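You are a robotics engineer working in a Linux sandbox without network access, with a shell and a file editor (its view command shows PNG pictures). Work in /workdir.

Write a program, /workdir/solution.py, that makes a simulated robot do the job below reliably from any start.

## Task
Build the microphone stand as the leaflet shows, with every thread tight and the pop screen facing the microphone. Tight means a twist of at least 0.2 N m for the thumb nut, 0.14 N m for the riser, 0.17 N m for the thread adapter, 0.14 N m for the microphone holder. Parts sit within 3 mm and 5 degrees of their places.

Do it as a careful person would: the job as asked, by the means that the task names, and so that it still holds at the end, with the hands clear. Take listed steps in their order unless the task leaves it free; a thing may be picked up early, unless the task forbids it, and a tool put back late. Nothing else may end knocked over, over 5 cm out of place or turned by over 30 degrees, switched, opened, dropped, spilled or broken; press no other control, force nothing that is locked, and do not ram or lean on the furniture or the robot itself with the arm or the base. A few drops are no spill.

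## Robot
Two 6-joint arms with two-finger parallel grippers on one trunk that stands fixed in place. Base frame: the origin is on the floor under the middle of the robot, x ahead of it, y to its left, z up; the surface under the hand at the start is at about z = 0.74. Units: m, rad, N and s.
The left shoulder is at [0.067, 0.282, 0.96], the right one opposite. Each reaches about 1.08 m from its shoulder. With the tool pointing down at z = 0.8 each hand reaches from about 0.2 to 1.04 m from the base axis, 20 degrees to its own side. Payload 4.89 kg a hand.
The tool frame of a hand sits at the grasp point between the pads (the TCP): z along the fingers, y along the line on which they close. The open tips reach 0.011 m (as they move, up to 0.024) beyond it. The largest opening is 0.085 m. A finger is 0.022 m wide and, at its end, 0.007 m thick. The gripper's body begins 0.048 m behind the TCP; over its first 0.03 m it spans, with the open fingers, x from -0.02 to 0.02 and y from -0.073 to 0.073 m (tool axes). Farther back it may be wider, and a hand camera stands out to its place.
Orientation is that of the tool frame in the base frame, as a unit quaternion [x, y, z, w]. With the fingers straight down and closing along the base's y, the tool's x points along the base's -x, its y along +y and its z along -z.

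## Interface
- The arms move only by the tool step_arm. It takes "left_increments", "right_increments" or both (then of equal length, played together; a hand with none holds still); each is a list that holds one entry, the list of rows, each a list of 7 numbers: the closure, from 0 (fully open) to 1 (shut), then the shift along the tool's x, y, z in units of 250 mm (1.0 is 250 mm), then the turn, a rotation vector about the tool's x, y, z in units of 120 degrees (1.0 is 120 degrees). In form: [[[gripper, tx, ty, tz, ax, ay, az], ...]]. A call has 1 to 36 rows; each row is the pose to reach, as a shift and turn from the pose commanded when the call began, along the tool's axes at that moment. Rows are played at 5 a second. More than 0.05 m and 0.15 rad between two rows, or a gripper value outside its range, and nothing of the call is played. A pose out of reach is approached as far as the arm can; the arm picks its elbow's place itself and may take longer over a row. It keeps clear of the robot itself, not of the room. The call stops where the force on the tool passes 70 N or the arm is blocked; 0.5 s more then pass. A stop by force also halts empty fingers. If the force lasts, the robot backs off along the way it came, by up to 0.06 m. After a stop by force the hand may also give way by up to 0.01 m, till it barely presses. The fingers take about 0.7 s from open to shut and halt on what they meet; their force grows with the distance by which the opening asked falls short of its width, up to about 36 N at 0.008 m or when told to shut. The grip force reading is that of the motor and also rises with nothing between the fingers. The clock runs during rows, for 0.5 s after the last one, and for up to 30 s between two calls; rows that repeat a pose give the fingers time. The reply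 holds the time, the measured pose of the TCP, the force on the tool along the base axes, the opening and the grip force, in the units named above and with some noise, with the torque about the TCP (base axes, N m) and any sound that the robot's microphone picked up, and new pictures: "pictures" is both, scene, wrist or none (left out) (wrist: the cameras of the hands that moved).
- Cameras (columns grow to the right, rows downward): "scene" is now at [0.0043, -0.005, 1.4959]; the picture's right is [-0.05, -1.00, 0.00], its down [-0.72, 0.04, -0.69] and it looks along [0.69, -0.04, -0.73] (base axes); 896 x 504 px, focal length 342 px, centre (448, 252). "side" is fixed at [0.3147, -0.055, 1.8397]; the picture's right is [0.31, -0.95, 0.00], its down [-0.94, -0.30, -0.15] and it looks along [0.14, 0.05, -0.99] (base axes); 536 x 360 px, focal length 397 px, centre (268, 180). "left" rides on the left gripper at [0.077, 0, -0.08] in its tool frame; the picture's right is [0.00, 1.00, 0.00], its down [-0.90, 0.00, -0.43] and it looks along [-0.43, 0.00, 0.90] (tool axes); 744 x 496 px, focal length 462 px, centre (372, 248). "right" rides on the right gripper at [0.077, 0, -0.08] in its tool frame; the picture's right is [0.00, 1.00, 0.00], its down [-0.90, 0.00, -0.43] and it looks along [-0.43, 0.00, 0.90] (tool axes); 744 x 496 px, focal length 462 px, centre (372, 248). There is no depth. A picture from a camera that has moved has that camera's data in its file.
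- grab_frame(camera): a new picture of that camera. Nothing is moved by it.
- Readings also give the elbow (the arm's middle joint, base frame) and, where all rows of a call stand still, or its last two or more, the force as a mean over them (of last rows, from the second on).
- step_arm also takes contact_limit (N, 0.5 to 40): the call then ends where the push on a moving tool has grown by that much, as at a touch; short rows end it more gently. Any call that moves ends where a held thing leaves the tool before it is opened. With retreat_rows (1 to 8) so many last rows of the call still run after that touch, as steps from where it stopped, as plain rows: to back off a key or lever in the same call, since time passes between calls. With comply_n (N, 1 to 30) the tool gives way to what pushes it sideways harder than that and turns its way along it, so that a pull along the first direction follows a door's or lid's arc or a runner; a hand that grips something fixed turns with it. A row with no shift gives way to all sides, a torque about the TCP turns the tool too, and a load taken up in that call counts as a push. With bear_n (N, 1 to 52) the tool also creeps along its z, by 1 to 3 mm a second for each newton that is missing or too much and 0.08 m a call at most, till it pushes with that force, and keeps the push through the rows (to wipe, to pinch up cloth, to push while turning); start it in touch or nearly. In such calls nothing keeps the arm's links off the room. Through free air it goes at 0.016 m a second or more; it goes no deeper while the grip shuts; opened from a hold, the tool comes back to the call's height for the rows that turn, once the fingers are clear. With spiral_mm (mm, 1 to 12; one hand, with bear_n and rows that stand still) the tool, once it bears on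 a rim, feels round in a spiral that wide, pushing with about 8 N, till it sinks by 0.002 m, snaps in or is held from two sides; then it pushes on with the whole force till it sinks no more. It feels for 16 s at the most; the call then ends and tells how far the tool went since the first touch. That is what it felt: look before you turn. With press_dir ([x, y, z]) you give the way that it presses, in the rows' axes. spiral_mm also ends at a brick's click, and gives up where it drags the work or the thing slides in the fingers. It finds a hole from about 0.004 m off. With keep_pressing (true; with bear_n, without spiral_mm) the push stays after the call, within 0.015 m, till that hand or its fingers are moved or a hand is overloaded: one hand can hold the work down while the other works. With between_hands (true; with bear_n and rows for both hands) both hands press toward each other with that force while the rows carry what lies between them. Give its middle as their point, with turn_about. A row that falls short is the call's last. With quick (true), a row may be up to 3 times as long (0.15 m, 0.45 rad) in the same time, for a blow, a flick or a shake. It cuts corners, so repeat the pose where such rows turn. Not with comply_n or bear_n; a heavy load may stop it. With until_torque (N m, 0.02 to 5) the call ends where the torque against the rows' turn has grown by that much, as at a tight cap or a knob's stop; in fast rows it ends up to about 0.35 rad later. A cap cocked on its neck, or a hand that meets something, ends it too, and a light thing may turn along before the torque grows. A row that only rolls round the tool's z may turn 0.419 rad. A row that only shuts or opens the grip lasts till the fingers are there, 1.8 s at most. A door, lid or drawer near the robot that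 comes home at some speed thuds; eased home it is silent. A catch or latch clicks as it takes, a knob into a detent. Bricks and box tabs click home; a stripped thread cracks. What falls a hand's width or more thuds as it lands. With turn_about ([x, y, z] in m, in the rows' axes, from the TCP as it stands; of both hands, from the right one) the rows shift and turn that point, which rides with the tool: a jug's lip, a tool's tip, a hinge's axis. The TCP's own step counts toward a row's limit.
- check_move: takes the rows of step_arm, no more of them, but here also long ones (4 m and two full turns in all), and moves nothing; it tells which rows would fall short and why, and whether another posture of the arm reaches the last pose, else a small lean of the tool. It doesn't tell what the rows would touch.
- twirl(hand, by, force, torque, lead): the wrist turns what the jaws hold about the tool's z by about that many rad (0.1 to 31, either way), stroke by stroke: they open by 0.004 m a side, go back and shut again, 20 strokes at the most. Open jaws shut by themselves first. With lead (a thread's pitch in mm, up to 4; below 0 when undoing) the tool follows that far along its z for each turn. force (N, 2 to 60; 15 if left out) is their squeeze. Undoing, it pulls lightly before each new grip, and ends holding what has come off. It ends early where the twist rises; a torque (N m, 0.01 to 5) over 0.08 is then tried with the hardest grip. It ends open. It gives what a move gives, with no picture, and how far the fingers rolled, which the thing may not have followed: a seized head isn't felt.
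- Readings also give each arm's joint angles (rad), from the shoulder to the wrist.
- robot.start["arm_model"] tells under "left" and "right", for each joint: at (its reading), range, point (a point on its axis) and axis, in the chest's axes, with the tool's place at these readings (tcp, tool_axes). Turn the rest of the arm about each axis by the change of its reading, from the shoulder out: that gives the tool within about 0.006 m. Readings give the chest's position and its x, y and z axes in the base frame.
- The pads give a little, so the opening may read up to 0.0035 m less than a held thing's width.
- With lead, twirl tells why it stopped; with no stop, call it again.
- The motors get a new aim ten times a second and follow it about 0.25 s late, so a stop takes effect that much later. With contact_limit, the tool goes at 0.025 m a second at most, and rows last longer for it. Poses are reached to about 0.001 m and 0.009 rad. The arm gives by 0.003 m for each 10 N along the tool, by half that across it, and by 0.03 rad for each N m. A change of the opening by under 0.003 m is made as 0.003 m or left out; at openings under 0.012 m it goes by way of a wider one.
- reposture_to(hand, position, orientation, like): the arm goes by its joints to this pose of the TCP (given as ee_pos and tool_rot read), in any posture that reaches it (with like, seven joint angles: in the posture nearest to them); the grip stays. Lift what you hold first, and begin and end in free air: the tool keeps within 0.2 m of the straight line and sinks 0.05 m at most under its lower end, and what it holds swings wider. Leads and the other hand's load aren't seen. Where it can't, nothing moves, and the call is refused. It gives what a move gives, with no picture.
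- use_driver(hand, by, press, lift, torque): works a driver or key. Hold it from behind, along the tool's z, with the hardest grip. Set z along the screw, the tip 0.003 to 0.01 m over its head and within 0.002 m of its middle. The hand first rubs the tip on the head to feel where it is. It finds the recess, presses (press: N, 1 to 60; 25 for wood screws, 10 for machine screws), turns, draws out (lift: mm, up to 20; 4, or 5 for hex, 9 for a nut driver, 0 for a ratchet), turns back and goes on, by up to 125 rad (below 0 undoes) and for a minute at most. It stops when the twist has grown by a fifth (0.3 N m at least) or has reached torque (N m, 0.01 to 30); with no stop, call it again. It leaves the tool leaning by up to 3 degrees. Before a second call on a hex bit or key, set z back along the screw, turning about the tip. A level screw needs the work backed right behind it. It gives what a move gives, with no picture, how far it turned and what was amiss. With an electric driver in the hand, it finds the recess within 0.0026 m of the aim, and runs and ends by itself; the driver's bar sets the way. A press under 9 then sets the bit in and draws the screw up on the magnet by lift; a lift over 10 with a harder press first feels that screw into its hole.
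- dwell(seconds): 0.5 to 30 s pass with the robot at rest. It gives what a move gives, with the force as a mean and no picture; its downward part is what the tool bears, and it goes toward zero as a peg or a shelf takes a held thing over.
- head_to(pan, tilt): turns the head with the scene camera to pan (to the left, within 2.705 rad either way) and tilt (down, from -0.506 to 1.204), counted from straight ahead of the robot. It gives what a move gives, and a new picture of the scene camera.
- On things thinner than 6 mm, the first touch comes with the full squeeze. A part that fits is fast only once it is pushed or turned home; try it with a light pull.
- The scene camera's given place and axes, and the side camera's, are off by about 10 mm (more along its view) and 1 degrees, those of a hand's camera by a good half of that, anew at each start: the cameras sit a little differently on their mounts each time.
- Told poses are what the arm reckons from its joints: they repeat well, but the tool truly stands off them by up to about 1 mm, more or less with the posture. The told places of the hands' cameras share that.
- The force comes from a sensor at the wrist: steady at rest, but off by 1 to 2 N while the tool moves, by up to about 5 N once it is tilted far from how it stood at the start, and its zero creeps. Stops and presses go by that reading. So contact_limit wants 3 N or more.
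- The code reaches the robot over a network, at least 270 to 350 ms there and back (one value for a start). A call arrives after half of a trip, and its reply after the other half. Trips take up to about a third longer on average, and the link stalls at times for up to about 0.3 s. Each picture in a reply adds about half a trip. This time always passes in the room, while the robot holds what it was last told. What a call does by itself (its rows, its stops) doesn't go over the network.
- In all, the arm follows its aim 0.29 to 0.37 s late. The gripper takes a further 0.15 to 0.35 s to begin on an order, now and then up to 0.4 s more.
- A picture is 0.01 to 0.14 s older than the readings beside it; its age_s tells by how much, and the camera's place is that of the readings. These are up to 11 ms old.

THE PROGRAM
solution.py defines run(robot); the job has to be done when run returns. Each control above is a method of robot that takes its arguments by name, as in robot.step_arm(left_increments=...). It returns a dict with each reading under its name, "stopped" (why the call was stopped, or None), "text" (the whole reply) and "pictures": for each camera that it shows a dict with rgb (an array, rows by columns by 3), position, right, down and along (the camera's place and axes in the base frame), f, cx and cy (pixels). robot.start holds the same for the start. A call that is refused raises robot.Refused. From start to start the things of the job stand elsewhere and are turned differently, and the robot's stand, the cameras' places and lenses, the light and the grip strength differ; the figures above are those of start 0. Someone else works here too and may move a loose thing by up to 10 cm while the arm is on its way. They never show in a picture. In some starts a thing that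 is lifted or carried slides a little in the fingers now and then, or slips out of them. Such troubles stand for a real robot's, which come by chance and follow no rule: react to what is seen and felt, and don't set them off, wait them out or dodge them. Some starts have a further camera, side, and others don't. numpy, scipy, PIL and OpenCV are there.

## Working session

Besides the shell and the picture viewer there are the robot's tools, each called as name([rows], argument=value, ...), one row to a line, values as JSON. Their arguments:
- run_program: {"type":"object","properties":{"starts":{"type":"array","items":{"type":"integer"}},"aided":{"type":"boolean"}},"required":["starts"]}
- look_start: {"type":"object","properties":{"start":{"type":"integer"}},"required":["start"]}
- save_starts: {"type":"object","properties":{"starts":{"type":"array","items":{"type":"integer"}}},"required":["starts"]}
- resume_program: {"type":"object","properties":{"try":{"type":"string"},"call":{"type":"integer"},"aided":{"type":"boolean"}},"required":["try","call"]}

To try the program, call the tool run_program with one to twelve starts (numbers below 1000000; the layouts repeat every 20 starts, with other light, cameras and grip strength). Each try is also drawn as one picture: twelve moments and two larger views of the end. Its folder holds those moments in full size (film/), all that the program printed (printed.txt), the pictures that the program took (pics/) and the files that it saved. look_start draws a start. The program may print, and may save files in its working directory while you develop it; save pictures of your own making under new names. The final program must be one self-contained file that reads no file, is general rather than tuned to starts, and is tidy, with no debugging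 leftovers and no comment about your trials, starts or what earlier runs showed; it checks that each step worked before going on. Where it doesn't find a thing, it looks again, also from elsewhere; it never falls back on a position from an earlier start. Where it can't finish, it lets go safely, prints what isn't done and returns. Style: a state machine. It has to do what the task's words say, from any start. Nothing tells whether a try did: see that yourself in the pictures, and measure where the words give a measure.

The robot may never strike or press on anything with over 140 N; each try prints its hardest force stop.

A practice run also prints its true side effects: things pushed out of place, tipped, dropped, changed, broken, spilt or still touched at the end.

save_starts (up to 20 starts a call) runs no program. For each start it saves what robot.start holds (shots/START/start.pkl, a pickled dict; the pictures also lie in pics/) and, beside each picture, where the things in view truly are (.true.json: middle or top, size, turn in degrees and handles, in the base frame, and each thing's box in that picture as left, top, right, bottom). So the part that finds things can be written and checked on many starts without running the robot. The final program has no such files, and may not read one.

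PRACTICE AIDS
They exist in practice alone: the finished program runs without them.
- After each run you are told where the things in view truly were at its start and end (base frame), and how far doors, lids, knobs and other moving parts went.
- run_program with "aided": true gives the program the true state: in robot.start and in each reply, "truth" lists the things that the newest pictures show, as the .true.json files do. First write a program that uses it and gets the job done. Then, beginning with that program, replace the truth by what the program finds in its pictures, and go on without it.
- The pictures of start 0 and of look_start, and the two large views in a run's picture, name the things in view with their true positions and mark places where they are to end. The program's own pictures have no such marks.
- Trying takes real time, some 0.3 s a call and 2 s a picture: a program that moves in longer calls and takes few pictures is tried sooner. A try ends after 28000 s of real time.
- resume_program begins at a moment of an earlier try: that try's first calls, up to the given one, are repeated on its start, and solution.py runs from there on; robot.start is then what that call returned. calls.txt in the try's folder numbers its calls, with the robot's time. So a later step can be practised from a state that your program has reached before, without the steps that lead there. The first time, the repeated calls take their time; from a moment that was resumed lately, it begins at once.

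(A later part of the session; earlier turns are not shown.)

```bash
cd /workdir && cat src/g_job.py dev_log.py
```

```text
# ------------------------------------------------------------------------------------------------
# The job
# ------------------------------------------------------------------------------------------------

WORK_AREA = np.array([0.62, 0.0, 0.74])
OVERVIEWS = [(0.40, 0.28), (0.50, 0.24), (0.34, 0.20)]
SURVEY_ROLLS = [(2.4, 1.2, -0.35), (1.8, 0.45, -1.1)]
MOST_TRIES = 14  # grips and troubles for one step


class State(Enum):
    SET_UP = auto()
    CHOOSE = auto()
    SEARCH = auto()
    PICK = auto()
    SET_DOWN = auto()
    MOUNT = auto()
    TIGHTEN = auto()
    VERIFY = auto()
    RECOVER = auto()
    FINISH = auto()
    END = auto()


class Job:
    """The state machine. Each state's method returns the next state, or raises Trouble."""

    def __init__(self, robot):
        self.arms = [Arm(robot, name) for name in ("left", "right")]
        for arm, other in zip(self.arms, self.arms[::-1]):
            arm.keep_out = other.linkage.hull(other.park)
        self.arm = self.arms[0]  # the one at work; the other is parked
        self.scene = None
        self.grip = None
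        self.leads = []  # places to look at before the next grip
        self.searched = 0  # places looked at in search of this step's part
        self.surveys = 0
        self.tries = 0
        self.carries = 0  # troubles with the part that is in the hand
        self.rise = None  # how far above its seat this step's part is, once it is let go there
        self.tight = False  # whether its thread has taken the torque

    def run(self):
        state = State.SET_UP
        while state is not State.END:
            try:
                state = getattr(self, state.name.lower())()
            except Trouble as trouble:
                print(f"{state.name.lower()}: {trouble}")
                self.tries += 1
                state = State.RECOVER if self.tries < MOST_TRIES else State.FINISH

    @property
    def step(self):
        return STEPS[self.scene.done]

    # Ways of moving and looking

    def use(self, arm):
        if arm is not self.arm:
            self.go(self.arm.park, picture=False)
            self.arm = arm

    def go(self, goal, opening=None, picture=True):
        """Takes the working hand to a pose by a clear way, setting its fingers before it comes down."""
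        arm = self.arm
        way = Space(self.scene, arm).route(arm.aim, goal, arm.gap, arm.load)
        if opening is not None and abs(opening - arm.opening) > 2 * MM:
            arm.travel(*way[:-1])
            arm.grip(opening)
            way = way[-1:]
        arm.travel(*way, picture=picture)

    def look_around(self, centre):
        """Views of a place from above, with the hand turned in different ways."""
        arm, views = self.arm, []
        space, home = Space(self.scene, arm), np.array([0.5, 0.1 * arm.linkage.side, 0])
        hang = arm.load.skin[:, 2].max() if arm.load else 0.0
        position = np.r_[centre[:2], self.scene.bench.height + 0.3 + max(hang - 0.05, 0)]
        self.surveys += 1
        for roll in SURVEY_ROLLS[self.surveys > 2 and self.surveys % 2]:
            for pull in np.arange(0, 0.25, 0.04):
                tool = arm.linkage.tool(position + unit(home - centre * [1, 1, 0]) * pull, -UP, -arm.linkage.side * roll)
                tool = tool.shifted(tool.R[:, 0] * 0.09)
                if space.room(tool, FULL_OPENING, arm.load) > 8 * MM:
                    self.go(tool, None if arm.load else FULL_OPENING)
                    views.append(arm.view())
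                    break
        return views

    def search_places(self):
        """Where to look for a part that is missing, the likeliest places first."""
        scene = self.scene
        trays = [scene.fixtures[kind].pose.p for kind in TRAYS]
        if self.step.kind not in ("bush", "plate", "washer", "nut"):
            trays.reverse()
        xs, ys = [np.linspace(low + 0.15, high - 0.15, count)
                  for low, high, count in zip(scene.bench.low, scene.bench.high, (2, 4))]
        spread = [np.array([x, y, scene.bench.height]) for x, y in product(xs, ys)]
        return [trays[0], scene.base.pose.p, trays[1], trays[0]] + sorted(spread, key=lambda p: norm(p - trays[0]))

    def calibrate_arm(self, near):
        """Calibrates the working hand's camera on the base; returns the base and the highest view of it."""
        arm, views = self.arm, []
        side, twist = arm.linkage.side, (self.tries % 3) * 20 * DEG
        for height, yaw, back in ((0.32, 0, 0.03), (0.15, -100 * side, 0.01), (0.13, 0, 0.01), (0.15, 100 * side, 0.01)):
            yaw = yaw * DEG + twist
            arm.travel(Pose(near + UP * height - level(yaw) * back, turn(UP * yaw) @ TOOL_DOWN), picture=True)
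            views.append(arm.view())
        base = calibrate(views, near)
        if base is None:
            raise Trouble(f"the {arm.name} camera can't be calibrated on the base")
        arm.travel(Pose([*arm.aim.p[:2], near[2] + 0.35], arm.aim.R), arm.park)
        return base, views[0]

    # The states

    def set_up(self):
        """Looks over the bench, calibrates the cameras and finds what stays in place."""
        overviews, (x, y) = [], OVERVIEWS[self.tries % len(OVERVIEWS)]
        for self.arm in self.arms:
            arm = self.arm
            arm.opening = FULL_OPENING
            arm.travel(Pose([*arm.aim.p[:2], max(arm.aim.p[2], 1.1)], arm.aim.R),
                       Pose([x, y * arm.linkage.side, arm.park.p[2]], TOOL_DOWN), picture=True)
            overviews.append(arm.view())
            arm.camera.balance(overviews[-1].rgb)
            arm.travel(arm.park)
        base = find_base(overviews, WORK_AREA, (0.3, 0.3))
        if base is None:
            raise Trouble("the base isn't to be seen")
        high_views = list(overviews)
        for self.arm in self.arms:
            base, view = self.calibrate_arm(np.r_[base.pose.p[:2], WORK_AREA[2]])
            high_views.append(view)
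        for view in high_views:
            view.mask_hand()
        centre = base.pose.p
        fixtures = {kind: find_tray(overviews, kind, centre + EY * 0.26 * side, (0.2, 0.15))
                    for kind, side in zip(TRAYS, (1, -1))}
        fixtures["leaflet"] = find_leaflet(high_views, centre + EX * 0.25, (0.2, 0.25))
        for kind, thing in fixtures.items():
            if thing is None:
                raise Trouble(f"the {kind} isn't to be seen")
        self.scene = Scene(find_bench(overviews, centre), base, fixtures)
        self.leads, self.tries = [fixtures[kind].pose.p for kind in reversed(TRAYS)], 0
        return State.CHOOSE

    def choose(self):
        """Decides whether to look or to grip next, and plans the grip."""
        scene = self.scene
        if scene.done == len(STEPS) or self.tries >= MOST_TRIES:
            return State.FINISH
        if self.leads:
            return State.SEARCH
        absent = all(thing.kind != self.step.kind for thing in scene.loose)
        if absent or (scene.missing and scene.done == 0 and self.searched < 3):
            places = self.search_places()
            if self.searched >= len(places):
                print(f"no {self.step.kind} is to be seen")
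                return State.FINISH
            self.leads.append(places[self.searched])
            self.searched += 1
            return State.SEARCH
        plan = plan_step(scene, self.arms, self.step)
        if plan is None:
            self.leads += [thing.middle for thing in scene.loose if thing.kind == self.step.kind][:1]
            raise Trouble(f"there is no clear way to grip a {self.step.kind}")
        self.use(plan[0])
        self.grip = plan[1]
        self.tries += 1
        return State.PICK

    def search(self):
        """Surveys the next place of interest."""
        centre = self.leads.pop(0)
        if abs(centre[1]) > 0.12:
            self.use(self.arms[int(centre[1] < 0)])
        views = self.look_around(centre)
        if len(views) > 1:
            self.scene.take_in(views, centre)
        return State.CHOOSE

    def pick(self):
        """Looks at the part from close by, grips it and lifts it."""
        arm, grip, scene = self.arm, self.grip, self.scene
        thing, part = grip.thing, PARTS[grip.thing.kind]
        self.go(grip.tool.shifted(-grip.tool.z * grip.standoff), grip.opening)
        expected = thing.middle
        if not scene.sight_loose(arm.view(), thing):
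            scene.loose.remove(thing)
            raise Trouble(f"the {thing.kind} isn't where it was seen")
        if norm(thing.middle - expected) > 3 * MM:
            return State.CHOOSE
        tool = grip.tool
        hover = tool.shifted(-tool.z * grip.standoff)
        scene.failed.append(tool)
        if arm.feel(hover, tool) and (tool.p - arm.pose.p) @ tool.z > min(3, 0.3 * part.band[1]) * MM:
            arm.feel(hover, limit=15)
            raise Trouble(f"the fingers met something on their way to the {thing.kind}")
        arm.grip((part.width - part.squeeze) * MM)
        if not arm.holds(thing.kind):
            arm.grip(grip.opening)
            arm.feel(hover, limit=15)
            raise Trouble(f"the fingers didn't close on the {thing.kind}")
        scene.loose.remove(thing)
        x, _, z = arm.pose.to_local(thing.pose.p)
        arm.load, self.carries = Thing(thing.kind, Pose([x, grip.hold.p[1], z], grip.hold.R)), 0
        arm.travel(arm.aim.shifted(UP * 0.03), pace=0.01)
        scene.failed.pop()
        return State.MOUNT if grip.place is None else State.SET_DOWN

    def set_down(self):
        """Puts the part in the hand down at a free place, upright if it can."""
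        arm, place = self.arm, self.grip.place
        kind = arm.load.kind
        if place is None or self.carries:
            space = Space(self.scene, arm)
            place = plan_place(space, kind, arm.load.pose, free_spots(space, Thing(kind, arm.aim @ arm.load.pose)))[1]
        if place is None:
            raise Trouble(f"there is no place for the {kind}")
        self.go((place @ arm.load.pose.inverse()).shifted(UP * 0.03))
        arm.load = sight_load(arm.view(), arm.load)
        tool = place @ arm.load.pose.inverse()
        if not arm.feel(tool.shifted(UP * 0.025), tool.shifted(UP * 0.008)):
            arm.feel(tool.shifted(-UP * 0.003), limit=4, pace=1.5 * MM)
        back = Grip(arm.load, arm.load.pose, arm.gap + 14 * MM, 0).standoff
        arm.release(14 * MM)
        self.leads.append(place.p)
        arm.travel(arm.aim.shifted(-arm.aim.z * back), pace=0.012)
        return State.CHOOSE

    def line_up(self, hover):
        """Brings the part in the hand over its seat by sight; returns the hand's pose with the part seated."""
        arm, scene = self.arm, self.scene
        goal = plan_mount(Space(scene, arm), self.step, arm.load.pose, arm.linkage.roll(arm.aim))[1]
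        if goal is None:
            self.carries += 3
            raise Trouble(f"the {self.step.kind} can't be mounted from this grip")
        on_base = scene.base.pose.inverse() @ goal
        self.go((goal @ arm.load.pose.inverse()).shifted(hover))
        for _ in range(3):
            view = arm.view()
            if not scene.sight_base([view], [Thing(arm.load.kind, view.tool @ arm.load.pose)]):
                scene.sight_base(self.look_around(scene.base.pose.p), search=True)
                raise Trouble("the base wasn't where it was seen")
            arm.load = sight_load(view, arm.load)
            tool = scene.base.pose @ on_base @ arm.load.pose.inverse()
            miss = arm.aim.inverse() @ tool.shifted(hover)
            if norm(miss.p) < 3 * MM and norm(turn_vector(miss.R)) < 0.03:
                break
            arm.travel(tool.shifted(hover), pace=0.01, picture=True)
        return tool

    def mount(self):
        """Lowers the part onto its seat, or starts it on its thread, and lets go."""
        arm, step = self.arm, self.step
        part, entry = PARTS[step.kind], step.entry * MM
        hover = UP * (entry + 14 * MM)
        tool = self.line_up(hover)
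        seat = self.scene.seated(step).pose.p
        if part.torque:
            touched = arm.feel(tool.shifted(hover), tool, limit=4, pace=2.5 * MM)
            if touched:
                arm.screw(seat, FIRST_TURN)
            entered = touched and arm.is_held_down()
        else:
            tips = (tool.p + tool.z * tip_reach(arm.gap) - seat)[2]
            arm.feel(tool.shifted(hover), tool.shifted(UP * max(0.3 * MM, 0.5 * MM - tips)), limit=12)
            entered = (arm.pose.p - tool.p)[2] < entry - 5 * MM
        if not entered:
            raise Trouble(f"the {step.kind} didn't go onto its place")
        self.rise = min((arm.pose.p - tool.p)[2], entry)
        arm.release(9 * MM)
        return State.TIGHTEN if part.torque else State.VERIFY

    def tighten(self):
        """Takes the part squarely on its thread's axis and screws it tight."""
        arm, step = self.arm, self.step
        part = PARTS[step.kind]
        height = self.rise + part.tips[0] * MM + tip_reach(part.width * MM)
        tool = arm.linkage.tool(self.scene.seated(step).pose.p + UP * height, -UP, arm.linkage.roll(arm.aim))
        if norm(tool.p - arm.aim.p) > 15 * MM:
            self.go(tool.shifted(UP * 0.05), (part.width + 9) * MM, picture=False)
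        if arm.feel(tool) and norm(tool.p - arm.pose.p) > 2 * MM:
            raise Trouble(f"the fingers met something on their way to the {step.kind}")
        if not any(arm.twirl(part.torque) for _ in range(3)):
            raise Trouble(f"the {step.kind} doesn't get tight")
        self.tight = True
        return State.VERIFY

    def verify(self):
        """Checks by sight that the part is on its seat."""
        arm, step, scene = self.arm, self.step, self.scene
        seated, rise = scene.seated(step), None
        height = seated.skin[:, 2].max() + max(self.rise, 0) + 0.045
        arm.travel(Pose([*arm.aim.p[:2], max(height, arm.aim.p[2])], arm.aim.R), pace=0.015, picture=True)
        for roll in (None, 0.0, -1.8, 1.8):
            if roll is not None:
                self.go(arm.linkage.tool(np.r_[seated.pose.p[:2], height + 0.03], -UP, roll))
            view = arm.view()
            scene.sight_base([view], [seated])
            rise = scene.sight_seated(view, step)
            if rise is not None and (abs(rise) < SEATED or roll is not None):
                break
        self.rise = rise
        if rise is None:
            self.leads.append(scene.base.pose.p)
            raise Trouble(f"the {step.kind} isn't on its place")
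        if PARTS[step.kind].torque and not (self.tight and rise < SEATED):
            self.tries += 1
            return State.TIGHTEN if self.tries < MOST_TRIES else State.FINISH
        self.rise, self.tight = None, False
        if rise > SEATED:
            scene.loose.append(Thing(step.kind, seated.pose.shifted(UP * rise), 0.6, standing=True))
            return State.CHOOSE
        scene.done += 1
        scene.failed.clear()
        self.tries = self.searched = 0
        return State.CHOOSE

    def recover(self):
        """Gets the hand clear after a trouble, and goes on from what it finds."""
        arm = self.arm
        place = arm.aim.p
        if arm.load and not arm.holds(arm.load.kind):
            arm.release(9 * MM)
        elif not arm.load and arm.opening < arm.gap - 2 * MM:
            arm.grip(arm.gap + 9 * MM)
        if self.scene is None:
            return State.SET_UP
        if self.rise is not None:
            return State.VERIFY
        arm.feel(Space(self.scene, arm).raised(arm.aim, place[2] + 0.03), limit=15)
        if arm.load:
            self.carries += 1
            return State.MOUNT if self.grip.place is None and self.carries < 3 else State.SET_DOWN
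        if not self.leads:
            self.leads.append(place)
        return State.CHOOSE

    def finish(self):
        """Lets go of what is held, parks the arms and tells what isn't done."""
        arm = self.arm
        for action in (self.set_down, self.lower_load, self.park):
            try:
                if arm.load or action == self.park:
                    action()
            except Trouble as trouble:
                print(f"finish: {trouble}")
        left = STEPS[self.scene.done if self.scene else 0:]
        print("not mounted: " + ", ".join(step.kind for step in left) if left else "the stand is built")
        return State.END

    def lower_load(self):
        """Lowers the load where it is till it touches, and lets go of it."""
        arm = self.arm
        if arm.holds(arm.load.kind):
            arm.feel(Pose([*arm.aim.p[:2], self.scene.bench.height + 0.02], arm.aim.R), limit=4)
        arm.release(14 * MM)

    def park(self):
        arm = self.arm
        if arm.opening < arm.gap - 2 * MM:
            arm.grip(arm.gap + 9 * MM)
        if self.scene:
            self.go(arm.park, picture=False)
        else:
            arm.travel(Pose([*arm.aim.p[:2], max(arm.aim.p[2], 1.1)], arm.aim.R), arm.park)


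def run(robot):
    Job(robot).run()

LOG=None; ROBOT=None
def say(*a): print(*[round(float(x),2) if isinstance(x,(float,np.floating)) else x for x in a],file=LOG,flush=True)
np.set_printoptions(precision=1,suppress=True,linewidth=170,legacy='1.25')
def extra(r): return ' | '.join(l for l in r['text'].split('\n') if not l.startswith(('t:','left_','right_','chest','head','left joints','right joints','hardest','stops so')))
def _wrap(owner,name,after,before=None):
    old=getattr(owner,name) if owner else globals()[name]
    def new(*a,**k):
        b=before(*a,**k) if before else None
        r=old(*a,**k); after(r,b,*a,**k); return r
    setattr(owner,name,new) if owner else globals().__setitem__(name,new)
def _d(t): return f'{t.kind[:3]}:{"S"*t.standing}{t.pose.tilt/DEG:.0f}@{t.middle[0]:.3f},{t.middle[1]:.3f}/{t.match*100:.0f}'
def _state(name):
    old=getattr(Job,name)
    def new(self):
        if name!='choose': say(f'#{ROBOT.n} t{ROBOT.t:.0f} {name.upper()} {self.arm.name[0]}',(f'{self.scene.done}:{self.step.kind}' if self.scene and self.scene.done<len(STEPS) else ''),f'try {self.tries}' if self.tries>1 else '')
        if name=='pick':
            g=self.grip; say('   plan',_d(g.thing),f'cost {g.cost:.1f} lean {lean_of(g.tool)/DEG:.0f} roll {self.arm.linkage.roll(g.tool):.1f} open {g.opening*1e3:.0f} tip {g.hold.to_local(UP*tip_reach(PARTS[g.thing.kind].width*MM))[2]*1e3:.1f}', f'-> {g.place.p[0]:.2f},{g.place.p[1]:.2f} tilt {g.place.tilt/DEG:.0f}' if g.place else '')
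        try: return old(self)
        except Trouble as e: say(f'!! #{ROBOT.n} TROUBLE in {name}:',e); raise
    setattr(Job,name,new)
for _s in State:
    if _s is not State.END: _state(_s.name.lower())
def _a(r,b,self,views,others=(),search=False):
    t=self.base if r else Thing('base',b)
    say('   base',r,'search'*search,(self.base.pose.p-b.p)*1e3,wrap(heading(self.base.pose.R[:,0])-heading(b.R[:,0]))/DEG,'m',self.base.match if r else agreement(views,t,self.stand[1:]+list(others))[0])
_wrap(Scene,'sight_base',_a,lambda self,*a,**k:self.base.pose)
def _a(r,b,self,view,t):
    say('   loose',r,(t.middle-b.to_world(t.shape.middle))*1e3,angle_between(t.pose.z,b.z)/DEG,'m',agreement([view],t,self.things)[0],'of',t.match,'tone',tone_share(view,t,self.things),'stray',Evidence(view,self.bench,self.things).stray(t.middle,.06)*1e6)
_wrap(Scene,'sight_loose',_a,lambda self,view,t:t.pose)
def _a(r,b,self,view,step):
    t=Thing(step.kind,self.seated(step).pose.shifted(UP*(r or 0))); say('   seated',None if r is None else r*1e3,'m',agreement([view],t,self.things)[0],'tone',tone_share(view,t,self.things))
_wrap(Scene,'sight_seated',_a)
_wrap(Scene,'take_in',lambda r,b,self,views,c:say('   survey',f'{c[0]:.2f},{c[1]:.2f}',len(views),'new',' '.join(_d(t) for t in self.loose if t not in b),'| gone',' '.join(_d(t) for t in b if t not in self.loose),'| missing',dict(self.missing)),lambda self,*a:list(self.loose))
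_wrap(None,'sight_load',lambda r,b,view,load:say('   load',(r.pose.p-load.pose.p)*1e3,'tilt',turn_vector(r.pose.R@load.pose.R.T)/DEG,'m',r.match,'SAME'*(r is load),'at',r.pose.p*1e3))
_wrap(None,'calibrate',lambda r,b,views,near:say('   calibrate',r and (r.pose.p*1e3,round(heading(r.pose.R[:,0])/DEG,1),round(r.match,2)),views[0].camera.offset.p*1e3))
_wrap(Arm,'feel',lambda r,b,self,*w,**k:say('   feel',r,(self.pose.p-w[-1].p)*1e3,np.array(self.reading('force')),f'gap {self.gap*1e3:.0f}') if r or self.load else None)
_wrap(Arm,'grip',lambda r,b,self,o:say('   grip',o*1e3,self.gap*1e3,self.reading('grip_force'),(self.pose.p-self.aim.p)*1e3,np.array(self.reading('force'))) if self.gap>o+.002 else None)
_wrap(Arm,'screw',lambda r,b,self,*a:say('   screw',(self.pose.p-b.p)*1e3,np.array(self.reading('force')),self.reading('moment'),extra(self.reply)),lambda self,*a:self.pose)
_wrap(Arm,'is_held_down',lambda r,b,self:say('   held',r,(ROBOT.prev[self.name+'_ee_pos'][2]-b)*1e3,ROBOT.prev.get(self.name+'_mean force')),lambda self:self.reading('ee_pos')[2])
_wrap(Arm,'twirl',lambda r,b,self,tq:say('   twirl',r,(self.pose.p-b.p)*1e3,f'gap {self.gap*1e3:.0f}',extra(self.reply)),lambda self,*a:self.pose)
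def _c(self,*a,**k): ROBOT.prev=self.reply
def _a(r,b,self,*a,**k):
    e=extra(self.reply)
    if e and a[0]=='step_arm' and 'as much as was asked' not in e: say('   note',f'#{ROBOT.n}',e[:300])
_wrap(Arm,'call',_a,_c)
def run(robot):
    global LOG,ROBOT,JOB
    if LOG is None: LOG=open('log.txt','w'); robot=Rec(robot)
    ROBOT=robot; JOB=Job(robot)
    try: JOB.run()
    except Exception: say(_tb.format_exc()); raise
    say('END',f't{ROBOT.t:.0f}',JOB.scene and JOB.scene.done)
```

```bash
cd /workdir && cat src/f_plans.py
```

```text
# ------------------------------------------------------------------------------------------------
# The scene, and the planning of grips and ways in it
# ------------------------------------------------------------------------------------------------

POP_IN_TRAY = Pose([0.085, 0.03, TRAY_HEIGHT], turn(-UP * np.pi / 2))
MOST_LEAN = 62 * DEG
SEATED = 2.5 * MM


@dataclass
class Scene:
    """What is known to be on the bench."""

    bench: Bench
    base: Thing
    fixtures: dict
    loose: list = field(default_factory=list)
    done: int = 0  # how many of the steps are done
    failed: list = field(default_factory=list)  # poses of the hand at which a grip has failed

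    def seated(self, step):
        return Thing(step.kind, self.base.pose @ Pose(step.seat * MM))

    @property
    def stand(self):
        return [self.base] + [self.seated(step) for step in STEPS[:self.done]]

    @property
    def things(self):
        return self.stand + list(self.fixtures.values()) + self.loose

    @property
    def needed(self):
        return Counter(step.kind for step in STEPS[self.done:])

    @property
    def missing(self):
        return self.needed - Counter(thing.kind for thing in self.loose)

    def floor(self, points):
        """The height of the bench, a tray or the base under each point."""
        height = BASE_HEIGHT * (norm(points[..., :2] - self.base.pose.p[:2]) < 76 * MM)
        for tray in (self.fixtures[kind] for kind in TRAYS):
            local = np.abs(tray.pose.to_local(points)[..., :2])
            height = np.maximum(height, TRAY_HEIGHT * (local < tray.shape.solids[0].loops[0].max(0)).all(-1))
        return self.bench.height + height

    def sight_base(self, views, others=(), search=False):
        """Fits the base to the views, near its last place or after a search; returns whether they show it."""
        start = Pose([*self.base.pose.p[:2], self.bench.height], self.base.pose.R)
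        base = find_base(views, start.p, (0.15, 0.15), STEPS[:self.done]) if search else Thing("base", start)
        if base is None:
            return False
        for shift, yaw in [(0.01, 0.1)] * (2 * search) + [(0.002, 0.01)]:
            hiding = [Thing(step.kind, base.pose @ Pose(step.seat * MM)) for step in STEPS[:self.done]] + list(others)
            fit_pose(views, base, hiding, (10, 6, 4, 3, 2, 2), (shift, shift, 0.0007, *LEVEL, yaw))
        base.match = agreement(views, base, hiding)[0]
        if base.match < 0.45:
            return False
        self.base = base
        return True

    def sight_loose(self, view, thing):
        """Fits a loose part to a close view; returns whether that shows it."""
        others = self.things
        height, tilt = (1e-4, LEVEL[0]) if thing.standing else (0.001, 0.06)
        fit_pose([view], thing, others, (10, 7, 5, 3, 2, 2), (0.003, 0.003, height, tilt, tilt, 0.05))
        return agreement([view], thing, others)[0] > 0.45 * thing.match and tone_share(view, thing, others) > 0.3

    def sight_seated(self, view, step):
        """How far above its seat the view shows a step's part, or None where it doesn't show it."""
        fits, others = [], self.things
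        for rise in np.arange(0, step.entry + 3, 3) * MM:
            seat = self.seated(step).pose
            thing = Thing(step.kind, seat.shifted(UP * rise))
            fit_pose([view], thing, others, (5, 3, 2, 2), (0.0003, 0.0003, 0.002, 0.003, 0.003, 0.01))
            match, rise = agreement([view], thing, others)[0], thing.pose.p[2] - seat.p[2]
            if match > 0.3 and tone_share(view, thing, others) > 0.4:
                fits.append((match + 0.12 * (abs(rise) < SEATED), rise))
        return max(fits)[1] if fits else None

    def take_in(self, views, centre):
        """Brings the scene up to date with views of the region around the centre."""
        if agreement(views, self.base, self.things)[1] > 250 and not self.sight_base(views, self.loose):
            self.sight_base(views, search=True)
        for kind in TRAYS:
            tray = self.fixtures[kind]
            if norm(tray.pose.p - centre) < 0.12:
                self.fixtures[kind] = find_tray(views, kind, tray.pose.p, (0.12, 0.12)) or tray
        unseen, confirmed, things = [], [], self.things
        for thing in self.loose:
            match, expected = agreement(views, thing, things)
            if expected < 25:
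                unseen.append(thing)
            elif match > 0.75 * thing.match:
                confirmed.append(thing)
        self.loose = confirmed + unseen
        if self.missing["pop screen"]:
            pop = Thing("pop screen", self.fixtures["collar tray"].pose @ POP_IN_TRAY, standing=True)
            fit_pose(views, pop, spans=(10, 6, 4, 3, 3, 2), slack=(0.002, 0.002, 0.0003, 0.01, 0.01, 0.05))
            pop.match, expected = agreement(views, pop)
            if pop.match > 0.35 and expected > 60:
                confirmed.append(pop)
                self.loose.append(pop)
        kinds = [kind for kind in self.needed if kind != "pop screen" or self.missing[kind]]
        found = find_parts(views, kinds, self.bench, self.things, centre, (0.25, 0.25))
        ranked = sorted(confirmed + found, key=lambda thing: -thing.match) + unseen
        self.loose = [thing for kind, count in self.needed.items()
                      for thing in [each for each in ranked if each.kind == kind][:count]]


def sight_load(view, load):
    """The part in the hand, in the tool frame, as the view shows it: it may have slid or tipped between the pads."""
    def fitted(offset, slide, tip):
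        thing = Thing(load.kind, view.tool @ load.pose.shifted(offset))
        fit_pose([view], thing, (), (8, 5, 3, 3, 2, 2), (0.002, 0.001, slide, 0.2 * tip, tip, 0.03), view.tool.R)
        return Thing(load.kind, view.tool.inverse() @ thing.pose, agreement([view], thing)[0])

    offset, slide = np.zeros(3), 0.3 * MM
    best = fitted(offset, slide, 0.05)
    if best.match < 0.5 or norm(best.middle - load.middle) > 1.5 * MM:
        for x, z in product((0, -3, 3), (0, 2.5, 5, 8)):
            fit = fitted(np.array([x, 0, z]) * MM, 2 * MM, 0.1)
            if fit.match > best.match + 0.04:
                best, offset, slide = fit, fit.middle - load.middle, 2 * MM
    if angle_between(best.pose.z, load.pose.z) * load.shape.reach < 1.5 * MM:
        best = fitted(offset, slide, LEVEL[0])
    return best if best.match > 0.3 else load


class Space:
    """The room that the scene, the wall beside the bench and the other arm leave to an arm."""

    PLENTY = 12 * MM
    MARGINS = np.array([1.5] * 4 + [2.5] * 4 + [4, 4, 6, 6]) * MM  # for each of the hand's boxes
    LINK_MARGIN = 12 * MM

    def __init__(self, scene, arm, without=()):
        self.scene, self.linkage = scene, arm.linkage
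        points = np.concatenate([thing.skin for thing in scene.things if thing not in without])
        flush = [scene.floor(points + way * 4 * MM) > points[:, 2] - MM for way in (EX, -EX, EY, -EY)]
        self.things = points[~np.all(flush, 0)]
        self.points = np.concatenate([self.things, arm.keep_out])
        high = self.points[self.points[:, 2] > scene.bench.height + 0.04]
        self.high = high[np.unique(np.round(high / (10 * MM)), axis=0, return_index=True)[1]]
        self.movable = [thing for thing in scene.loose if thing not in without and thing.kind != "pop screen"]
        self.wall = scene.bench.high[1] + 12 * MM

    def room(self, tool, gap, load=None):
        """By how much the arm clears everything beyond its margins, at most PLENTY; negative where it doesn't."""
        links = self.linkage.links(tool)
        if links is None:
            return -np.inf
        boxes, margins = gripper_boxes(gap), self.MARGINS
        if load is not None:
            boxes, margins = np.concatenate([boxes, [[load.skin.min(0), load.skin.max(0)]]]), np.r_[margins, 0]
        corners = tool.to_world(box_corners(boxes))
        above = (corners[..., 2] - self.scene.floor(corners)).min(1)
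        ends = np.array([[min(a[2], b[2]) - radius, max(a[1], b[1]) + radius] for a, b, radius in links])
        if ((above < margins - MM).any() or ends[:, 0].min() < self.scene.bench.height + 0.035
                or max(corners[..., 1].max(), ends[:, 1].max()) > self.wall):
            return -np.inf
        local = tool.to_local(self.points)
        near = ((local > boxes.min((0, 1)) - 2 * self.PLENTY) & (local < boxes.max((0, 1)) + 2 * self.PLENTY)).all(1)
        hand = (box_distances(boxes, local[near]) - margins).min()
        high = self.high[self.high[:, 2] > ends[:, 0].min() - self.LINK_MARGIN - self.PLENTY]
        arm = min(segment_distance(a, b, high) - radius for a, b, radius in links) - self.LINK_MARGIN
        return min(hand, arm, self.PLENTY)

    def least_room(self, poses, gap, load=None, too_little=-MM):
        least = self.PLENTY
        for pose in poses:
            least = min(least, self.room(pose, gap, load))
            if least < too_little:
                break
        return least

    def raised(self, tool, height):
        """The pose straight above this one, as near to that height as the arm reaches."""
        for z in np.arange(height, tool.p[2], -0.01):
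            if self.linkage.links(Pose([*tool.p[:2], z], tool.R)):
                return Pose([*tool.p[:2], z], tool.R)
        return tool

    def shaft(self, tool, gap):
        """The room for going straight up from a pose that the wrist must be able to roll to."""
        if abs(self.linkage.roll(tool)) > ROLL_LIMIT:
            return -np.inf
        poses = chain((tool.shifted(UP * rise) for rise in (0, 0.008, 0.02, 0.045)),
                      (self.raised(tool, tool.p[2] + rise) for rise in (0.075, 0.11, 0.16)))
        return self.least_room(poses, gap)

    def way(self, waypoints):
        """Poses at short steps along the straight ways between the waypoints."""
        for start, goal in zip(waypoints, waypoints[1:]):
            shift, rotation = self.linkage.distance(start, goal)
            yield from self.linkage.between(start, goal, np.linspace(0, 1, 3 + int(shift / 0.02 + rotation / 0.15)))

    def route(self, start, goal, gap, load=None):
        """Waypoints up, across and down, as low as is safe even if a loose part nearby has been moved."""
        line = np.linspace(start.p, goal.p, 12)[:, :2]
        tops = [thing.skin[:, 2].max() for thing in self.movable if norm(line - thing.middle[:2]).min() < 0.2]
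        body = np.concatenate([box_corners(gripper_boxes(gap)).reshape(-1, 3)] + ([load.skin] if load else []))
        hang = max(-(body @ pose.R[2]).min() for pose in (start, goal))
        lowest = max(tops + [self.scene.bench.height + 0.04]) + 0.015 + hang
        heights = np.arange(lowest, max(lowest, 1.2) + 0.05, 0.025)
        detours = [np.zeros(3)] + [way * length for length in (0.1, 0.2) for way in (-EX, EX, EY, -EY)]
        best, best_room = None, -MM
        for height, detour in sorted(product(heights, detours), key=lambda each: each[0] + norm(each[1])):
            waypoints = [self.raised(pose, height) for pose in (start, goal)]
            if detour.any():
                half = self.linkage.between(*waypoints, [0.5])[0]
                position = np.r_[half.p[:2], max(height, half.p[2])] + detour
                waypoints.insert(1, self.linkage.tool(position, half.z, self.linkage.roll(half)))
            room = self.least_room(self.way(waypoints), gap, load, best_room + MM)
            if room > best_room + MM:
                best, best_room = waypoints + [goal], room
            if best_room > self.PLENTY - 2 * MM:
                break
        if best is None:
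            raise Trouble("there is no clear way for the arm")
        return best


@dataclass
class Grip:
    """A way to take a part, and where to set it down if it isn't mounted from this grip."""

    thing: Thing
    hold: Pose  # the part in the tool frame
    opening: float
    cost: float
    place: Pose = None

    @property
    def tool(self):
        return self.thing.pose @ self.hold.inverse()

    @property
    def standoff(self):
        """How far back along the fingers their tips are well clear of the part."""
        return tip_reach(self.opening) - self.hold.to_world(self.thing.shape.skin)[:, 2].min() + 0.02


def crowding(room):
    """The cost of working with this little room."""
    return np.inf if room < -0.7 * MM else 1.5 * (1 - min(room, 5 * MM) / (5 * MM)) ** 2


def hold_of(part, azimuth, lean, height, depth):
    """A part in the tool frame, the finger tips reaching depth beyond the point of its axis at this height."""
    axes = turn(UP * azimuth) @ TOOL_DOWN @ turn(EY * lean)
    return Pose(UP * height * MM + axes[:, 2] * (depth * MM - tip_reach(part.width * MM)), axes).inverse()


def holds_from_above(kind):
    """Holds along a part's axis, or leaning a little, each with its cost."""
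    part = PARTS[kind]
    azimuths = (0, np.pi) if kind == "pop screen" else np.arange(0, 360, 10) * DEG
    return [(hold_of(part, azimuth, lean, tip + 6.5 * abs(lean), 0), 0.4 * rank + 5 * abs(lean))
            for rank, tip in enumerate(part.tips) for azimuth in azimuths for lean in np.arange(-14, 15, 7) * DEG]


def leaning_holds(thing):
    """Holds across a part's axis at all leans, with the fingers closing about level; long contact costs least."""
    part = PARTS[thing.kind]
    low, high = part.band
    line = np.outer(np.arange(low, high, 0.5) * MM, UP)
    level_in_part = heading(np.cross(thing.pose.R[2], UP)) - np.pi / 2
    azimuths = np.arange(0, 360, 20) if thing.pose.tilt < 20 * DEG else np.add.outer((0, 180), (0, -12, 12)).ravel()
    found = []
    for lean, height, depth in product(np.r_[-170:181:10], np.linspace(low - 3, high + 3, 6), (12, 9, 6.5, 4)):
        x, _, z = (hold_of(part, 0, lean * DEG, height, depth).to_world(line) / MM).T
        back = tip_reach(part.width * MM) / MM - z
        contact = 0.5 * ((np.abs(x) < 10) & (back > 0.8) & (back < 36) & (back > np.abs(x) - 7.5)).sum()
        if contact >= min(4.5, 0.8 * (high - low)):
            cost = 1.2 - 0.08 * min(contact, 15)
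            found += [(hold_of(part, level_in_part + azimuth * DEG, lean * DEG, height, depth), cost)
                      for azimuth in azimuths]
    return found


def lean_of(pose):
    return angle_between(pose.z, -UP)


def pick_room(space, grip):
    tool, width = grip.tool, PARTS[grip.thing.kind].width * MM
    if box_distances(gripper_boxes(grip.opening), grip.hold.to_world(grip.thing.shape.skin)).min() < MM:
        return -np.inf
    room = space.shaft(tool, width)
    if room > -MM:
        approach = [tool.shifted(-tool.z * back) for back in np.linspace(0, grip.standoff, 5)]
        room = min(room, space.least_room(approach, grip.opening), space.shaft(approach[-1], grip.opening))
    return room


def cheapest_grip(space, thing, holds, finish):
    """The best of these holds, each with its cost, that is clear at the part and for which finish finds a way."""
    width = PARTS[thing.kind].width * MM
    plays = ((9, 0), (6, 0.5)) if thing.standing and thing.kind != "pop screen" else ((14, 0), (9, 0.4))
    grips = []
    for hold, cost in holds:
        tool = thing.pose @ hold.inverse()
        if lean_of(tool) < MOST_LEAN:
            cost += 0.5 * lean_of(tool) ** 2 + 0.03 * abs(space.linkage.roll(tool)) + 2 * abs(tool.R[2, 1])
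            cost += sum(np.trace(np.abs(tool.R.T @ failed.R)) > 2.7 and norm(tool.p - failed.p) < 0.02
                        for failed in space.scene.failed)
            grips += [Grip(thing, hold, width + play * MM, cost + extra) for play, extra in plays]
    best, least, dead_ends = None, np.inf, Counter()
    for grip in sorted(grips, key=lambda each: each.cost):
        if grip.cost > least - 0.15:
            break
        lean = round(np.arctan2(grip.hold.z[0], grip.hold.z[2]), 2)
        grip.cost += crowding(pick_room(space, grip)) if dead_ends[lean] < 3 else np.inf
        if grip.cost < least:
            extra, grip.place = finish(grip.hold)
            dead_ends[lean] += extra == np.inf
            grip.cost += extra
            if grip.cost < least:
                best, least = grip, grip.cost
    return best


def plan_mount(space, step, hold, roll=0.0):
    """The cost and the pose at which a part so held is best put on its seat."""
    part, seat = PARTS[step.kind], space.scene.seated(step).pose
    gap, outward = (part.width + 9) * MM, unit(seat.p - space.scene.base.pose.p) * [1, 1, 0]
    goals = [seat @ Pose(R=turn(UP * 2 * np.pi * k / part.symmetry)) for k in range(part.symmetry)]
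    tools = [goal @ hold.inverse() for goal in goals]
    if part.torque and space.least_room(tools, gap) < -0.7 * MM:
        return np.inf, None
    rolls = np.array([space.linkage.roll(tool) for tool in tools])
    costs = 0.05 * np.abs(rolls - roll) + [0.3 * (norm(outward) - tool.R[:, 0] @ outward) for tool in tools]
    costs[(rolls > ROLL_LIMIT - FIRST_TURN) & bool(part.torque)] = np.inf
    best = np.inf, None
    for k in np.argsort(costs):
        if costs[k] < best[0]:
            best = min(best, (costs[k] + 0.3 * crowding(space.shaft(tools[k], gap)), goals[k]), key=lambda each: each[0])
    return best


def free_spots(space, thing):
    """Level places, well away from everything, where a part may be set down; the nearest come first."""
    scene = space.scene
    spots = grid(thing.middle, 0.45, 0.45, 0.02).reshape(-1, 3)
    spots = spots[scene.bench.holds(spots, 0.06) & (norm((spots - scene.base.pose.p)[:, :2]) > 0.15)]
    spots[:, 2] = scene.floor(spots)
    clearance = KDTree(space.things[:, :2]).query(spots[:, :2])[0] - thing.shape.reach
    found = []
    for k in np.argsort(norm(spots - thing.middle) - 2 * np.minimum(clearance, 0.06)):
        if len(found) < 10 and clearance[k] > 0.025 and all(norm(spots[k] - spot) > 0.05 for spot in found):
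            if space.shaft(Pose(spots[k] + UP * 0.03, TOOL_DOWN), 0.04) > 5 * MM:
                found.append(spots[k])
    return found


def resting_ways(kind, hold):
    """The ways, best first, in which a part so held can meet a level floor, and what each costs."""
    part, closing = PARTS[kind], hold.R[1]
    quarters = [(0, 0)] + [(2, 0)] * part.reversible + [(1, 4), (-1, 4)] * SHAPES[kind].round
    boxes = [box_corners(gripper_boxes((part.width + play) * MM)) for play in (0, 14)]
    for quarter, cost in quarters:
        rotation = turn(closing * quarter * np.pi / 2)
        resting = Pose(-UP * (SHAPES[kind].skin @ rotation[2]).min(), rotation)
        tool = resting @ hold.inverse()
        if lean_of(tool) < MOST_LEAN and (tool.to_world(boxes)[..., 2].min((0, 2)) > Space.MARGINS - MM).all():
            yield resting, cost + 0.5 * lean_of(tool) ** 2


def room_to_stand_up(space, lying):
    """Whether the hand, its camera uppermost, can come at a lying part from over its top end."""
    across = unit(np.cross(UP, lying.z))
    for lean, back in product((45 * DEG, 58 * DEG), (0.015, 0.09)):
        pointing = -UP * np.cos(lean) - lying.z * np.sin(lean)
        tool = Pose(lying.p + UP * 0.02 - pointing * back, np.c_[np.cross(across, pointing), across, pointing])
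        if abs(space.linkage.roll(tool)) > 2.2 or space.shaft(tool, 0.04) < 8 * MM:
            return False
    return True


def plan_place(space, kind, hold, spots):
    """The cost and the pose at which a part so held is best set down: upright, or else on its side."""
    if kind == "pop screen":
        return 0.0, space.scene.fixtures["collar tray"].pose @ POP_IN_TRAY
    gap = (PARTS[kind].width + 14) * MM
    for (resting, cost), spot in product(resting_ways(kind, hold), spots):
        goals = [Pose(spot, turn(UP * yaw)) @ resting for yaw in np.arange(0, 360, 15) * DEG]
        for goal in sorted(goals, key=lambda goal: abs(space.linkage.roll(goal @ hold.inverse()))):
            tool = goal @ hold.inverse()
            if (all(space.shaft(tool.shifted(-tool.z * back), gap) > 4 * MM for back in (0, 0.05))
                    and (abs(goal.z[2]) > 0.5 or room_to_stand_up(space, goal))):
                return cost, goal
    return np.inf, None


def plan_direct(space, thing, step):
    """A grip from which the part can be mounted at once, or None."""
    part = PARTS[thing.kind]
    if not thing.standing and (part.torque or thing.pose.tilt > 15 * DEG):
        return None
    return cheapest_grip(space, thing, holds_from_above(thing.kind),
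                         lambda hold: (plan_mount(space, step, hold)[0], None))


def plan_shift(space, thing):
    """A grip with which the part can be set down at a free place, or None."""
    def finish(hold):
        cost, place = plan_place(space, thing.kind, hold, spots)
        return cost - next(resting_ways(thing.kind, hold))[1], place

    if thing.kind == "pop screen":
        return None
    spots = free_spots(space, thing)
    holds = holds_from_above(thing.kind) + (leaning_holds(thing) if thing.shape.round else [])
    holds = [(hold, cost + way[1]) for hold, cost in holds if lean_of(thing.pose @ hold.inverse()) < MOST_LEAN
             for way in islice(resting_ways(thing.kind, hold), 1)]
    return cheapest_grip(space, thing, holds, finish)


def plan_step(scene, arms, step):
    """The arm and the grip with which to go on: on a part for this step, or else on what is in its way."""
    def best_of(things, planner):
        for rank in (0, 1):
            plans = []
            for thing in things:
                arm = sorted(arms, key=lambda arm: -arm.linkage.side * thing.middle[1])[rank]
                plans.append((arm, planner(Space(scene, arm, [thing]), thing)))
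            if any(grip for _, grip in plans):
                return min((plan for plan in plans if plan[1]), key=lambda plan: plan[1].cost)
        return None

    parts = [thing for thing in scene.loose if thing.kind == step.kind]
    parts = [thing for thing in parts if norm((thing.pose.p - scene.seated(step).pose.p)[:2]) < 5 * MM] or parts
    plan = best_of(parts, lambda space, thing: plan_direct(space, thing, step)) or best_of(parts, plan_shift)
    if plan is None:
        targets = np.array([thing.middle for thing in parts] + [scene.base.pose.p])
        others = [thing for thing in scene.loose if thing not in parts]
        distances = [norm((targets - thing.middle)[:, :2]).min() - thing.shape.reach for thing in others]
        for k in np.argsort(distances):
            if plan is None and distances[k] < 0.1:
                plan = best_of([others[k]], plan_shift)
    return plan
```

```bash
cd /workdir && cat src/c_vision.py dev_rec.py rd.py lib.py mk.sh
```

```text
# ------------------------------------------------------------------------------------------------
# Pictures and the fitting of shapes to them
# ------------------------------------------------------------------------------------------------

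def ramp(value, low, high):
    return np.clip((value - low) / (high - low), 0, 1)


def chroma(rgb):
    """The logarithms of red over green and of blue over green."""
    logs = np.log(rgb + 6.0)
    return logs[..., ::2] - logs[..., 1:2]


class Camera:
    """How a hand camera truly sits and sees, relative to what it tells."""

    def __init__(self):
        self.offset, self.zoom = Pose(), 1.0
        self.wood = None
        self.calibrated = False

    def balance(self, rgb):
        """Notes how the camera shows the bench's wood, from a picture that is mostly bench."""
        pixels = cv2.blur(rgb, (5, 5))[::4, ::4].reshape(-1, 3).astype(np.float32)
        tints = chroma(pixels)
        warm = tints[:, 0] - tints[:, 1] > 0.5
        self.wood = np.median(pixels[warm & (pixels[:, 1] >= np.percentile(pixels[warm, 1], 30))], 0)


class View:
    """One picture of a hand camera, with the hand itself masked out."""

    def __init__(self, picture, camera, gap):
        axes = np.array([picture["right"], picture["down"], picture["along"]]).T
        self.told = Pose(picture["position"], Rotation.from_matrix(axes).as_matrix())
        self.tool = self.told @ CAMERA_IN_TOOL.inverse()
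        self.camera, self.gap = camera, gap
        self.told_focal = picture["f"]
        self.centre = np.array([picture["cx"], picture["cy"]]) - 0.5
        self.rgb = picture["rgb"]
        self.smooth = cv2.GaussianBlur(np.sqrt(self.rgb.astype(np.float32)) * 16, (0, 0), 0.7)
        self.mask_hand()

    def mask_hand(self):
        self.blind = np.zeros(self.rgb.shape[:2], np.uint8)
        for corners in box_corners(gripper_boxes(self.gap)[:8]):
            fill(self.blind, self.project(self.tool.to_world(corners)), convex=True)
        margin = 5 if self.camera.calibrated else 71
        self.blind = cv2.dilate(self.blind, np.ones((margin, margin), np.uint8))

    @property
    def pose(self):
        return self.told @ self.camera.offset

    @property
    def focal(self):
        return self.told_focal * self.camera.zoom

    @cached_property
    def tones(self):
        """For each pixel, how much it looks like each material, from 0 to 1."""
        rgb = cv2.GaussianBlur(self.rgb.astype(np.float32), (0, 0), 0.9)
        red, blue = np.moveaxis(chroma(rgb) - chroma(self.camera.wood), -1, 0)
        light = rgb[..., 0] / self.camera.wood[0]
        glare = ramp(light, 1.0, 1.15) * ramp(-red, 0.06, 0.11) * ramp(-blue, -0.15, -0.05)
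        dark = ramp(-light, -0.38, -0.27)
        tones = {"red": ramp(red, 0.28, 0.48), "blue": ramp(blue - red, 0.9, 1.2),
                 "brass": np.maximum(ramp(-blue, 0.15, 0.28), glare)}
        tones["grey"] = np.maximum(ramp(blue - red, 0.08, 0.22), 0.35 * dark) * (1 - np.maximum(tones["blue"], glare))
        tones["any"] = np.max([dark, *tones.values()], 0)
        tones["tray"] = ramp(red, 0.02, 0.08) * (1 - tones["any"])
        tones["bench"] = ramp(light, 0.55, 0.7) * (1 - tones["any"])
        return tones

    def project(self, points):
        local = self.pose.to_local(points)
        return local[..., :2] / np.maximum(local[..., 2:], MM) * self.focal + self.centre

    def rays(self, pixels):
        flat = (np.asarray(pixels) - self.centre) / self.focal
        return unit(np.concatenate([flat, np.ones_like(flat[..., :1])], -1)) @ self.pose.R.T

    def on_level(self, pixels, height):
        rays, eye = self.rays(pixels), self.pose.p
        return eye + rays * (height - eye[2]) / np.minimum(rays[..., 2:], -1e-3)

    def shows(self, pixels, border=4):
        rows, columns = self.blind.shape
        inside = (pixels >= border).all(-1) & (pixels < [columns - border, rows - border]).all(-1)
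        return inside & (self.read(self.blind, pixels) == 0)

    @staticmethod
    def read(image, pixels):
        column = np.clip(np.round(pixels[..., 0]), 0, image.shape[1] - 1).astype(int)
        row = np.clip(np.round(pixels[..., 1]), 0, image.shape[0] - 1).astype(int)
        return image[row, column]


@dataclass(eq=False)
class Thing:
    """A shape at a pose."""

    kind: str
    pose: Pose
    match: float = 0.0  # the share of its edges that the pictures showed
    standing: bool = False  # whether it rests flat on a level support

    @property
    def shape(self):
        return SHAPES[self.kind]

    @property
    def middle(self):
        return self.pose.to_world(self.shape.middle)

    @property
    def skin(self):
        return self.pose.to_world(self.shape.skin)

    def silhouette(self, view, size, corner=(0, 0), scale=1.0):
        """The pixels that the thing covers, in a window of the scaled picture."""
        image = np.zeros(size, np.uint8)
        for solid in self.shape.solids:
            solid.paint(image, lambda points: view.project(self.pose.to_world(points)) * scale - corner)
        return image


@dataclass
class Outline:
    """The edge points of a thing that one view should show."""

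    points: np.ndarray
    pixels: np.ndarray
    normals: np.ndarray
    weights: np.ndarray


def outline(view, thing, others=()):
    eye = view.pose.p
    points, tangents, weights = thing.shape.edges(thing.pose.to_local(eye))
    points, tangents = thing.pose.to_world(points), tangents @ thing.pose.R.T
    pixels = view.project(points)
    along = view.project(points + tangents * MM) - pixels
    keep = np.flatnonzero(view.shows(pixels) & (view.pose.to_local(points)[:, 2] > 0.03))
    for body in [thing] + [other for other in others if other is not thing]:
        keep = keep[~body.shape.hides(body.pose.to_local(points[keep]), body.pose.to_local(eye))]
    full = view.focal * MM / norm(points[keep] - eye)
    weights = weights[keep] * np.minimum(norm(along[keep]) / full, 1)
    along = unit(along[keep])
    return Outline(points[keep], pixels[keep], np.c_[along[:, 1], -along[:, 0]], weights)


def find_edges(view, line, span):
    """Signed distance to the likeliest edge across each outline point, and how clear that edge is."""
    steps = np.arange(-span - 1.5, span + 1.51, 0.5)
    across = line.pixels[:, None] + line.normals[:, None] * steps[:, None]
    tangents = line.normals[:, None, ::-1] * [-1, 1]
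    bands = [cv2.remap(view.smooth, (across + tangents * k).astype(np.float32), None, cv2.INTER_LINEAR,
                       borderMode=cv2.BORDER_REPLICATE) for k in (-1.5, 0, 1.5)]
    colours = np.mean(bands, 0)
    slope = colours[:, 2:] - colours[:, :-2]
    hue = slope - slope.mean(-1, keepdims=True)
    strength = np.sqrt((slope ** 2).mean(-1) + 3 * (hue ** 2).mean(-1))
    before, middle, after = strength[:, :-2], strength[:, 1:-1], strength[:, 2:]
    score = np.sqrt(middle) * (middle >= before) * (middle > after) * np.exp(-0.7 * (steps[2:-2] / span) ** 2)
    rows, best = np.arange(len(score)), score.argmax(1)
    a, b, c = before[rows, best], middle[rows, best], after[rows, best]
    offset = steps[2:-2][best] + 0.25 * np.clip((a - c) / np.minimum(a - 2 * b + c, -1e-6), -1, 1)
    return offset, np.clip((b - 2.5) / 6, 0, 1) * (score[rows, best] > 0)


def edge_equations(view, thing, others, span):
    """Edge points with their pixel gradients, misfits and robust weights."""
    line = outline(view, thing, others)
    if not len(line.points):
        return np.zeros((0, 3)), np.zeros((0, 3)), np.zeros(0), np.zeros(0)
    offset, clarity = find_edges(view, line, span)
    camera = view.pose
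    local = camera.to_local(line.points)
    depthwise = -np.einsum("ij,ij->i", line.normals, local[:, :2]) / local[:, 2]
    gradient = (np.c_[line.normals, depthwise] * view.focal / local[:, 2:]) @ camera.R.T
    weight = line.weights * clarity / (1 + (offset / (0.3 * span)) ** 2)
    return line.points, gradient, offset, weight


def agreement(views, thing, others=(), tolerance=1.0):
    """Share of the thing's expected edges that the pictures show, and how many were expected."""
    hits = total = 0.0
    for view in views:
        line = outline(view, thing, others)
        if len(line.points):
            offset, clarity = find_edges(view, line, 2.0)
            hits += (line.weights * clarity * np.exp(-0.5 * (offset / tolerance) ** 2)).sum()
            total += line.weights.sum()
    return hits / max(total, 1e-9), total


def tone_share(view, thing, others=()):
    """Share of a part's unhidden surface that the picture shows in its tone."""
    points = thing.skin[view.shows(view.project(thing.skin))]
    for other in others:
        if other is not thing:
            points = points[~other.shape.hides(other.pose.to_local(points), other.pose.to_local(view.pose.p))]
    return (view.read(view.tones[PARTS[thing.kind].tone], view.project(points)) > 0.3).sum() / max(len(points), 1)


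def fit_pose(views, thing, others=(), spans=(8, 5, 3, 3, 2, 2), slack=(0.02,) * 3 + (0.5,) * 3, axes=np.eye(3)):
    """Moves the thing onto the edges of the pictures.

    slack says how far it may be expected to be from where it is: three shifts of its middle and three
    turns, along the given axes.
    """
    stiffness = np.diag(3.0 / np.array(slack) ** 2)
    moved = np.zeros(6)
    for span in spans:
        normal, right = stiffness.copy(), -stiffness @ moved
        middle = thing.middle
        for view in views:
            points, gradient, offset, weight = edge_equations(view, thing, others, span)
            rows = np.c_[gradient @ axes, np.cross(points - middle, gradient) @ axes]
            normal += rows.T @ (rows * weight[:, None])
            right += rows.T @ (offset * weight)
        step = np.linalg.solve(normal, right)
        moved += step
        thing.pose = thing.pose.turned(turn(axes @ step[3:]), middle).shifted(axes @ step[:3])
    return thing


import pickle as _pk, time as _time, traceback as _tb
def _pack(r):
    r=dict(r)
    if r.get('pictures'): r['pictures']={h:{**p,'rgb':cv2.imencode('.png',p['rgb'],[cv2.IMWRITE_PNG_COMPRESSION,1])[1]} for h,p in r['pictures'].items()}
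    return r
class Rec:
    """records every call and reply"""
    def __init__(s,robot):
        s._r=robot; s.start=robot.start; s.Refused=robot.Refused; s.n=0; s.f=open('calls.pkl','wb'); _pk.dump(('start',{},_pack(robot.start)),s.f); s.tf=open('times.txt','w'); s.t=robot.start['t']; s.w=_time.time()
    def __getattr__(s,name):
        if name.startswith('__'): raise AttributeError(name)
        def f(**k):
            t0=_time.time()
            try: r=getattr(s._r,name)(**k)
            except s.Refused as e: _pk.dump((name,k,{'refused':str(e)}),s.f); s.f.flush(); raise
            t1=_time.time(); s.n+=1; s.last=r; _pk.dump((name,k,_pack(r)),s.f); s.f.flush()
            print(s.n,name,'sim %.1f'%(r['t']-s.t),'real %.1f'%(t1-t0),'think %.1f'%(t0-s.w),'pics',len(r.get('pictures') or {}),_time.strftime('%H:%M:%S'),file=s.tf,flush=True); s.t=r['t']; s.w=t1
            return r
        return f
import pickle,sys,cv2,glob
def unpack(r):
    for p in (r.get('pictures') or {}).values():
        if p['rgb'].ndim<3: p['rgb']=cv2.imdecode(p['rgb'],cv2.IMREAD_COLOR)
    return r
def calls(run,pics=True):
    f=open(f'/workdir/runs/{run}/calls.pkl','rb'); out=[]
    while True:
        try: n,k,r=pickle.load(f); out.append((n,k,unpack(r) if pics else r))
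        except (EOFError,pickle.UnpicklingError): return out
import glob,pickle,sys,json,time
from sheet import sheet,gam
exec(compile(''.join(open(f).read() for f in sorted(glob.glob('/workdir/src/*.py'))),'build.py','exec'))
open('/workdir/build.py','w').write(''.join(open(f).read() for f in sorted(glob.glob('/workdir/src/*.py'))))
np.set_printoptions(precision=2,suppress=True,linewidth=170)
def overlay(view,things,around=None,half=80,zoom=4,others=None,col=(0,255,0)):
    c=view.project(things[0].middle if around is None else around)
    M=np.array([[zoom,0,(half-c[0])*zoom],[0,zoom,(half-c[1])*zoom]],float)
    im=cv2.warpAffine(gam(view.rgb),M,(int(2*half*zoom),int(2*half*zoom)),flags=cv2.INTER_CUBIC)
    for t in things:
        l=outline(view,t,things if others is None else others)
        for p in (l.pixels-c+half)*zoom: cv2.circle(im,(int(round(p[0])),int(round(p[1]))),1,col,-1)
    return np.ascontiguousarray(im[::-1,::-1])
#!/bin/bash
cd /workdir; cat src/*.py dev_rec.py "$@" > solution.py; python3 -m py_compile solution.py; date
```

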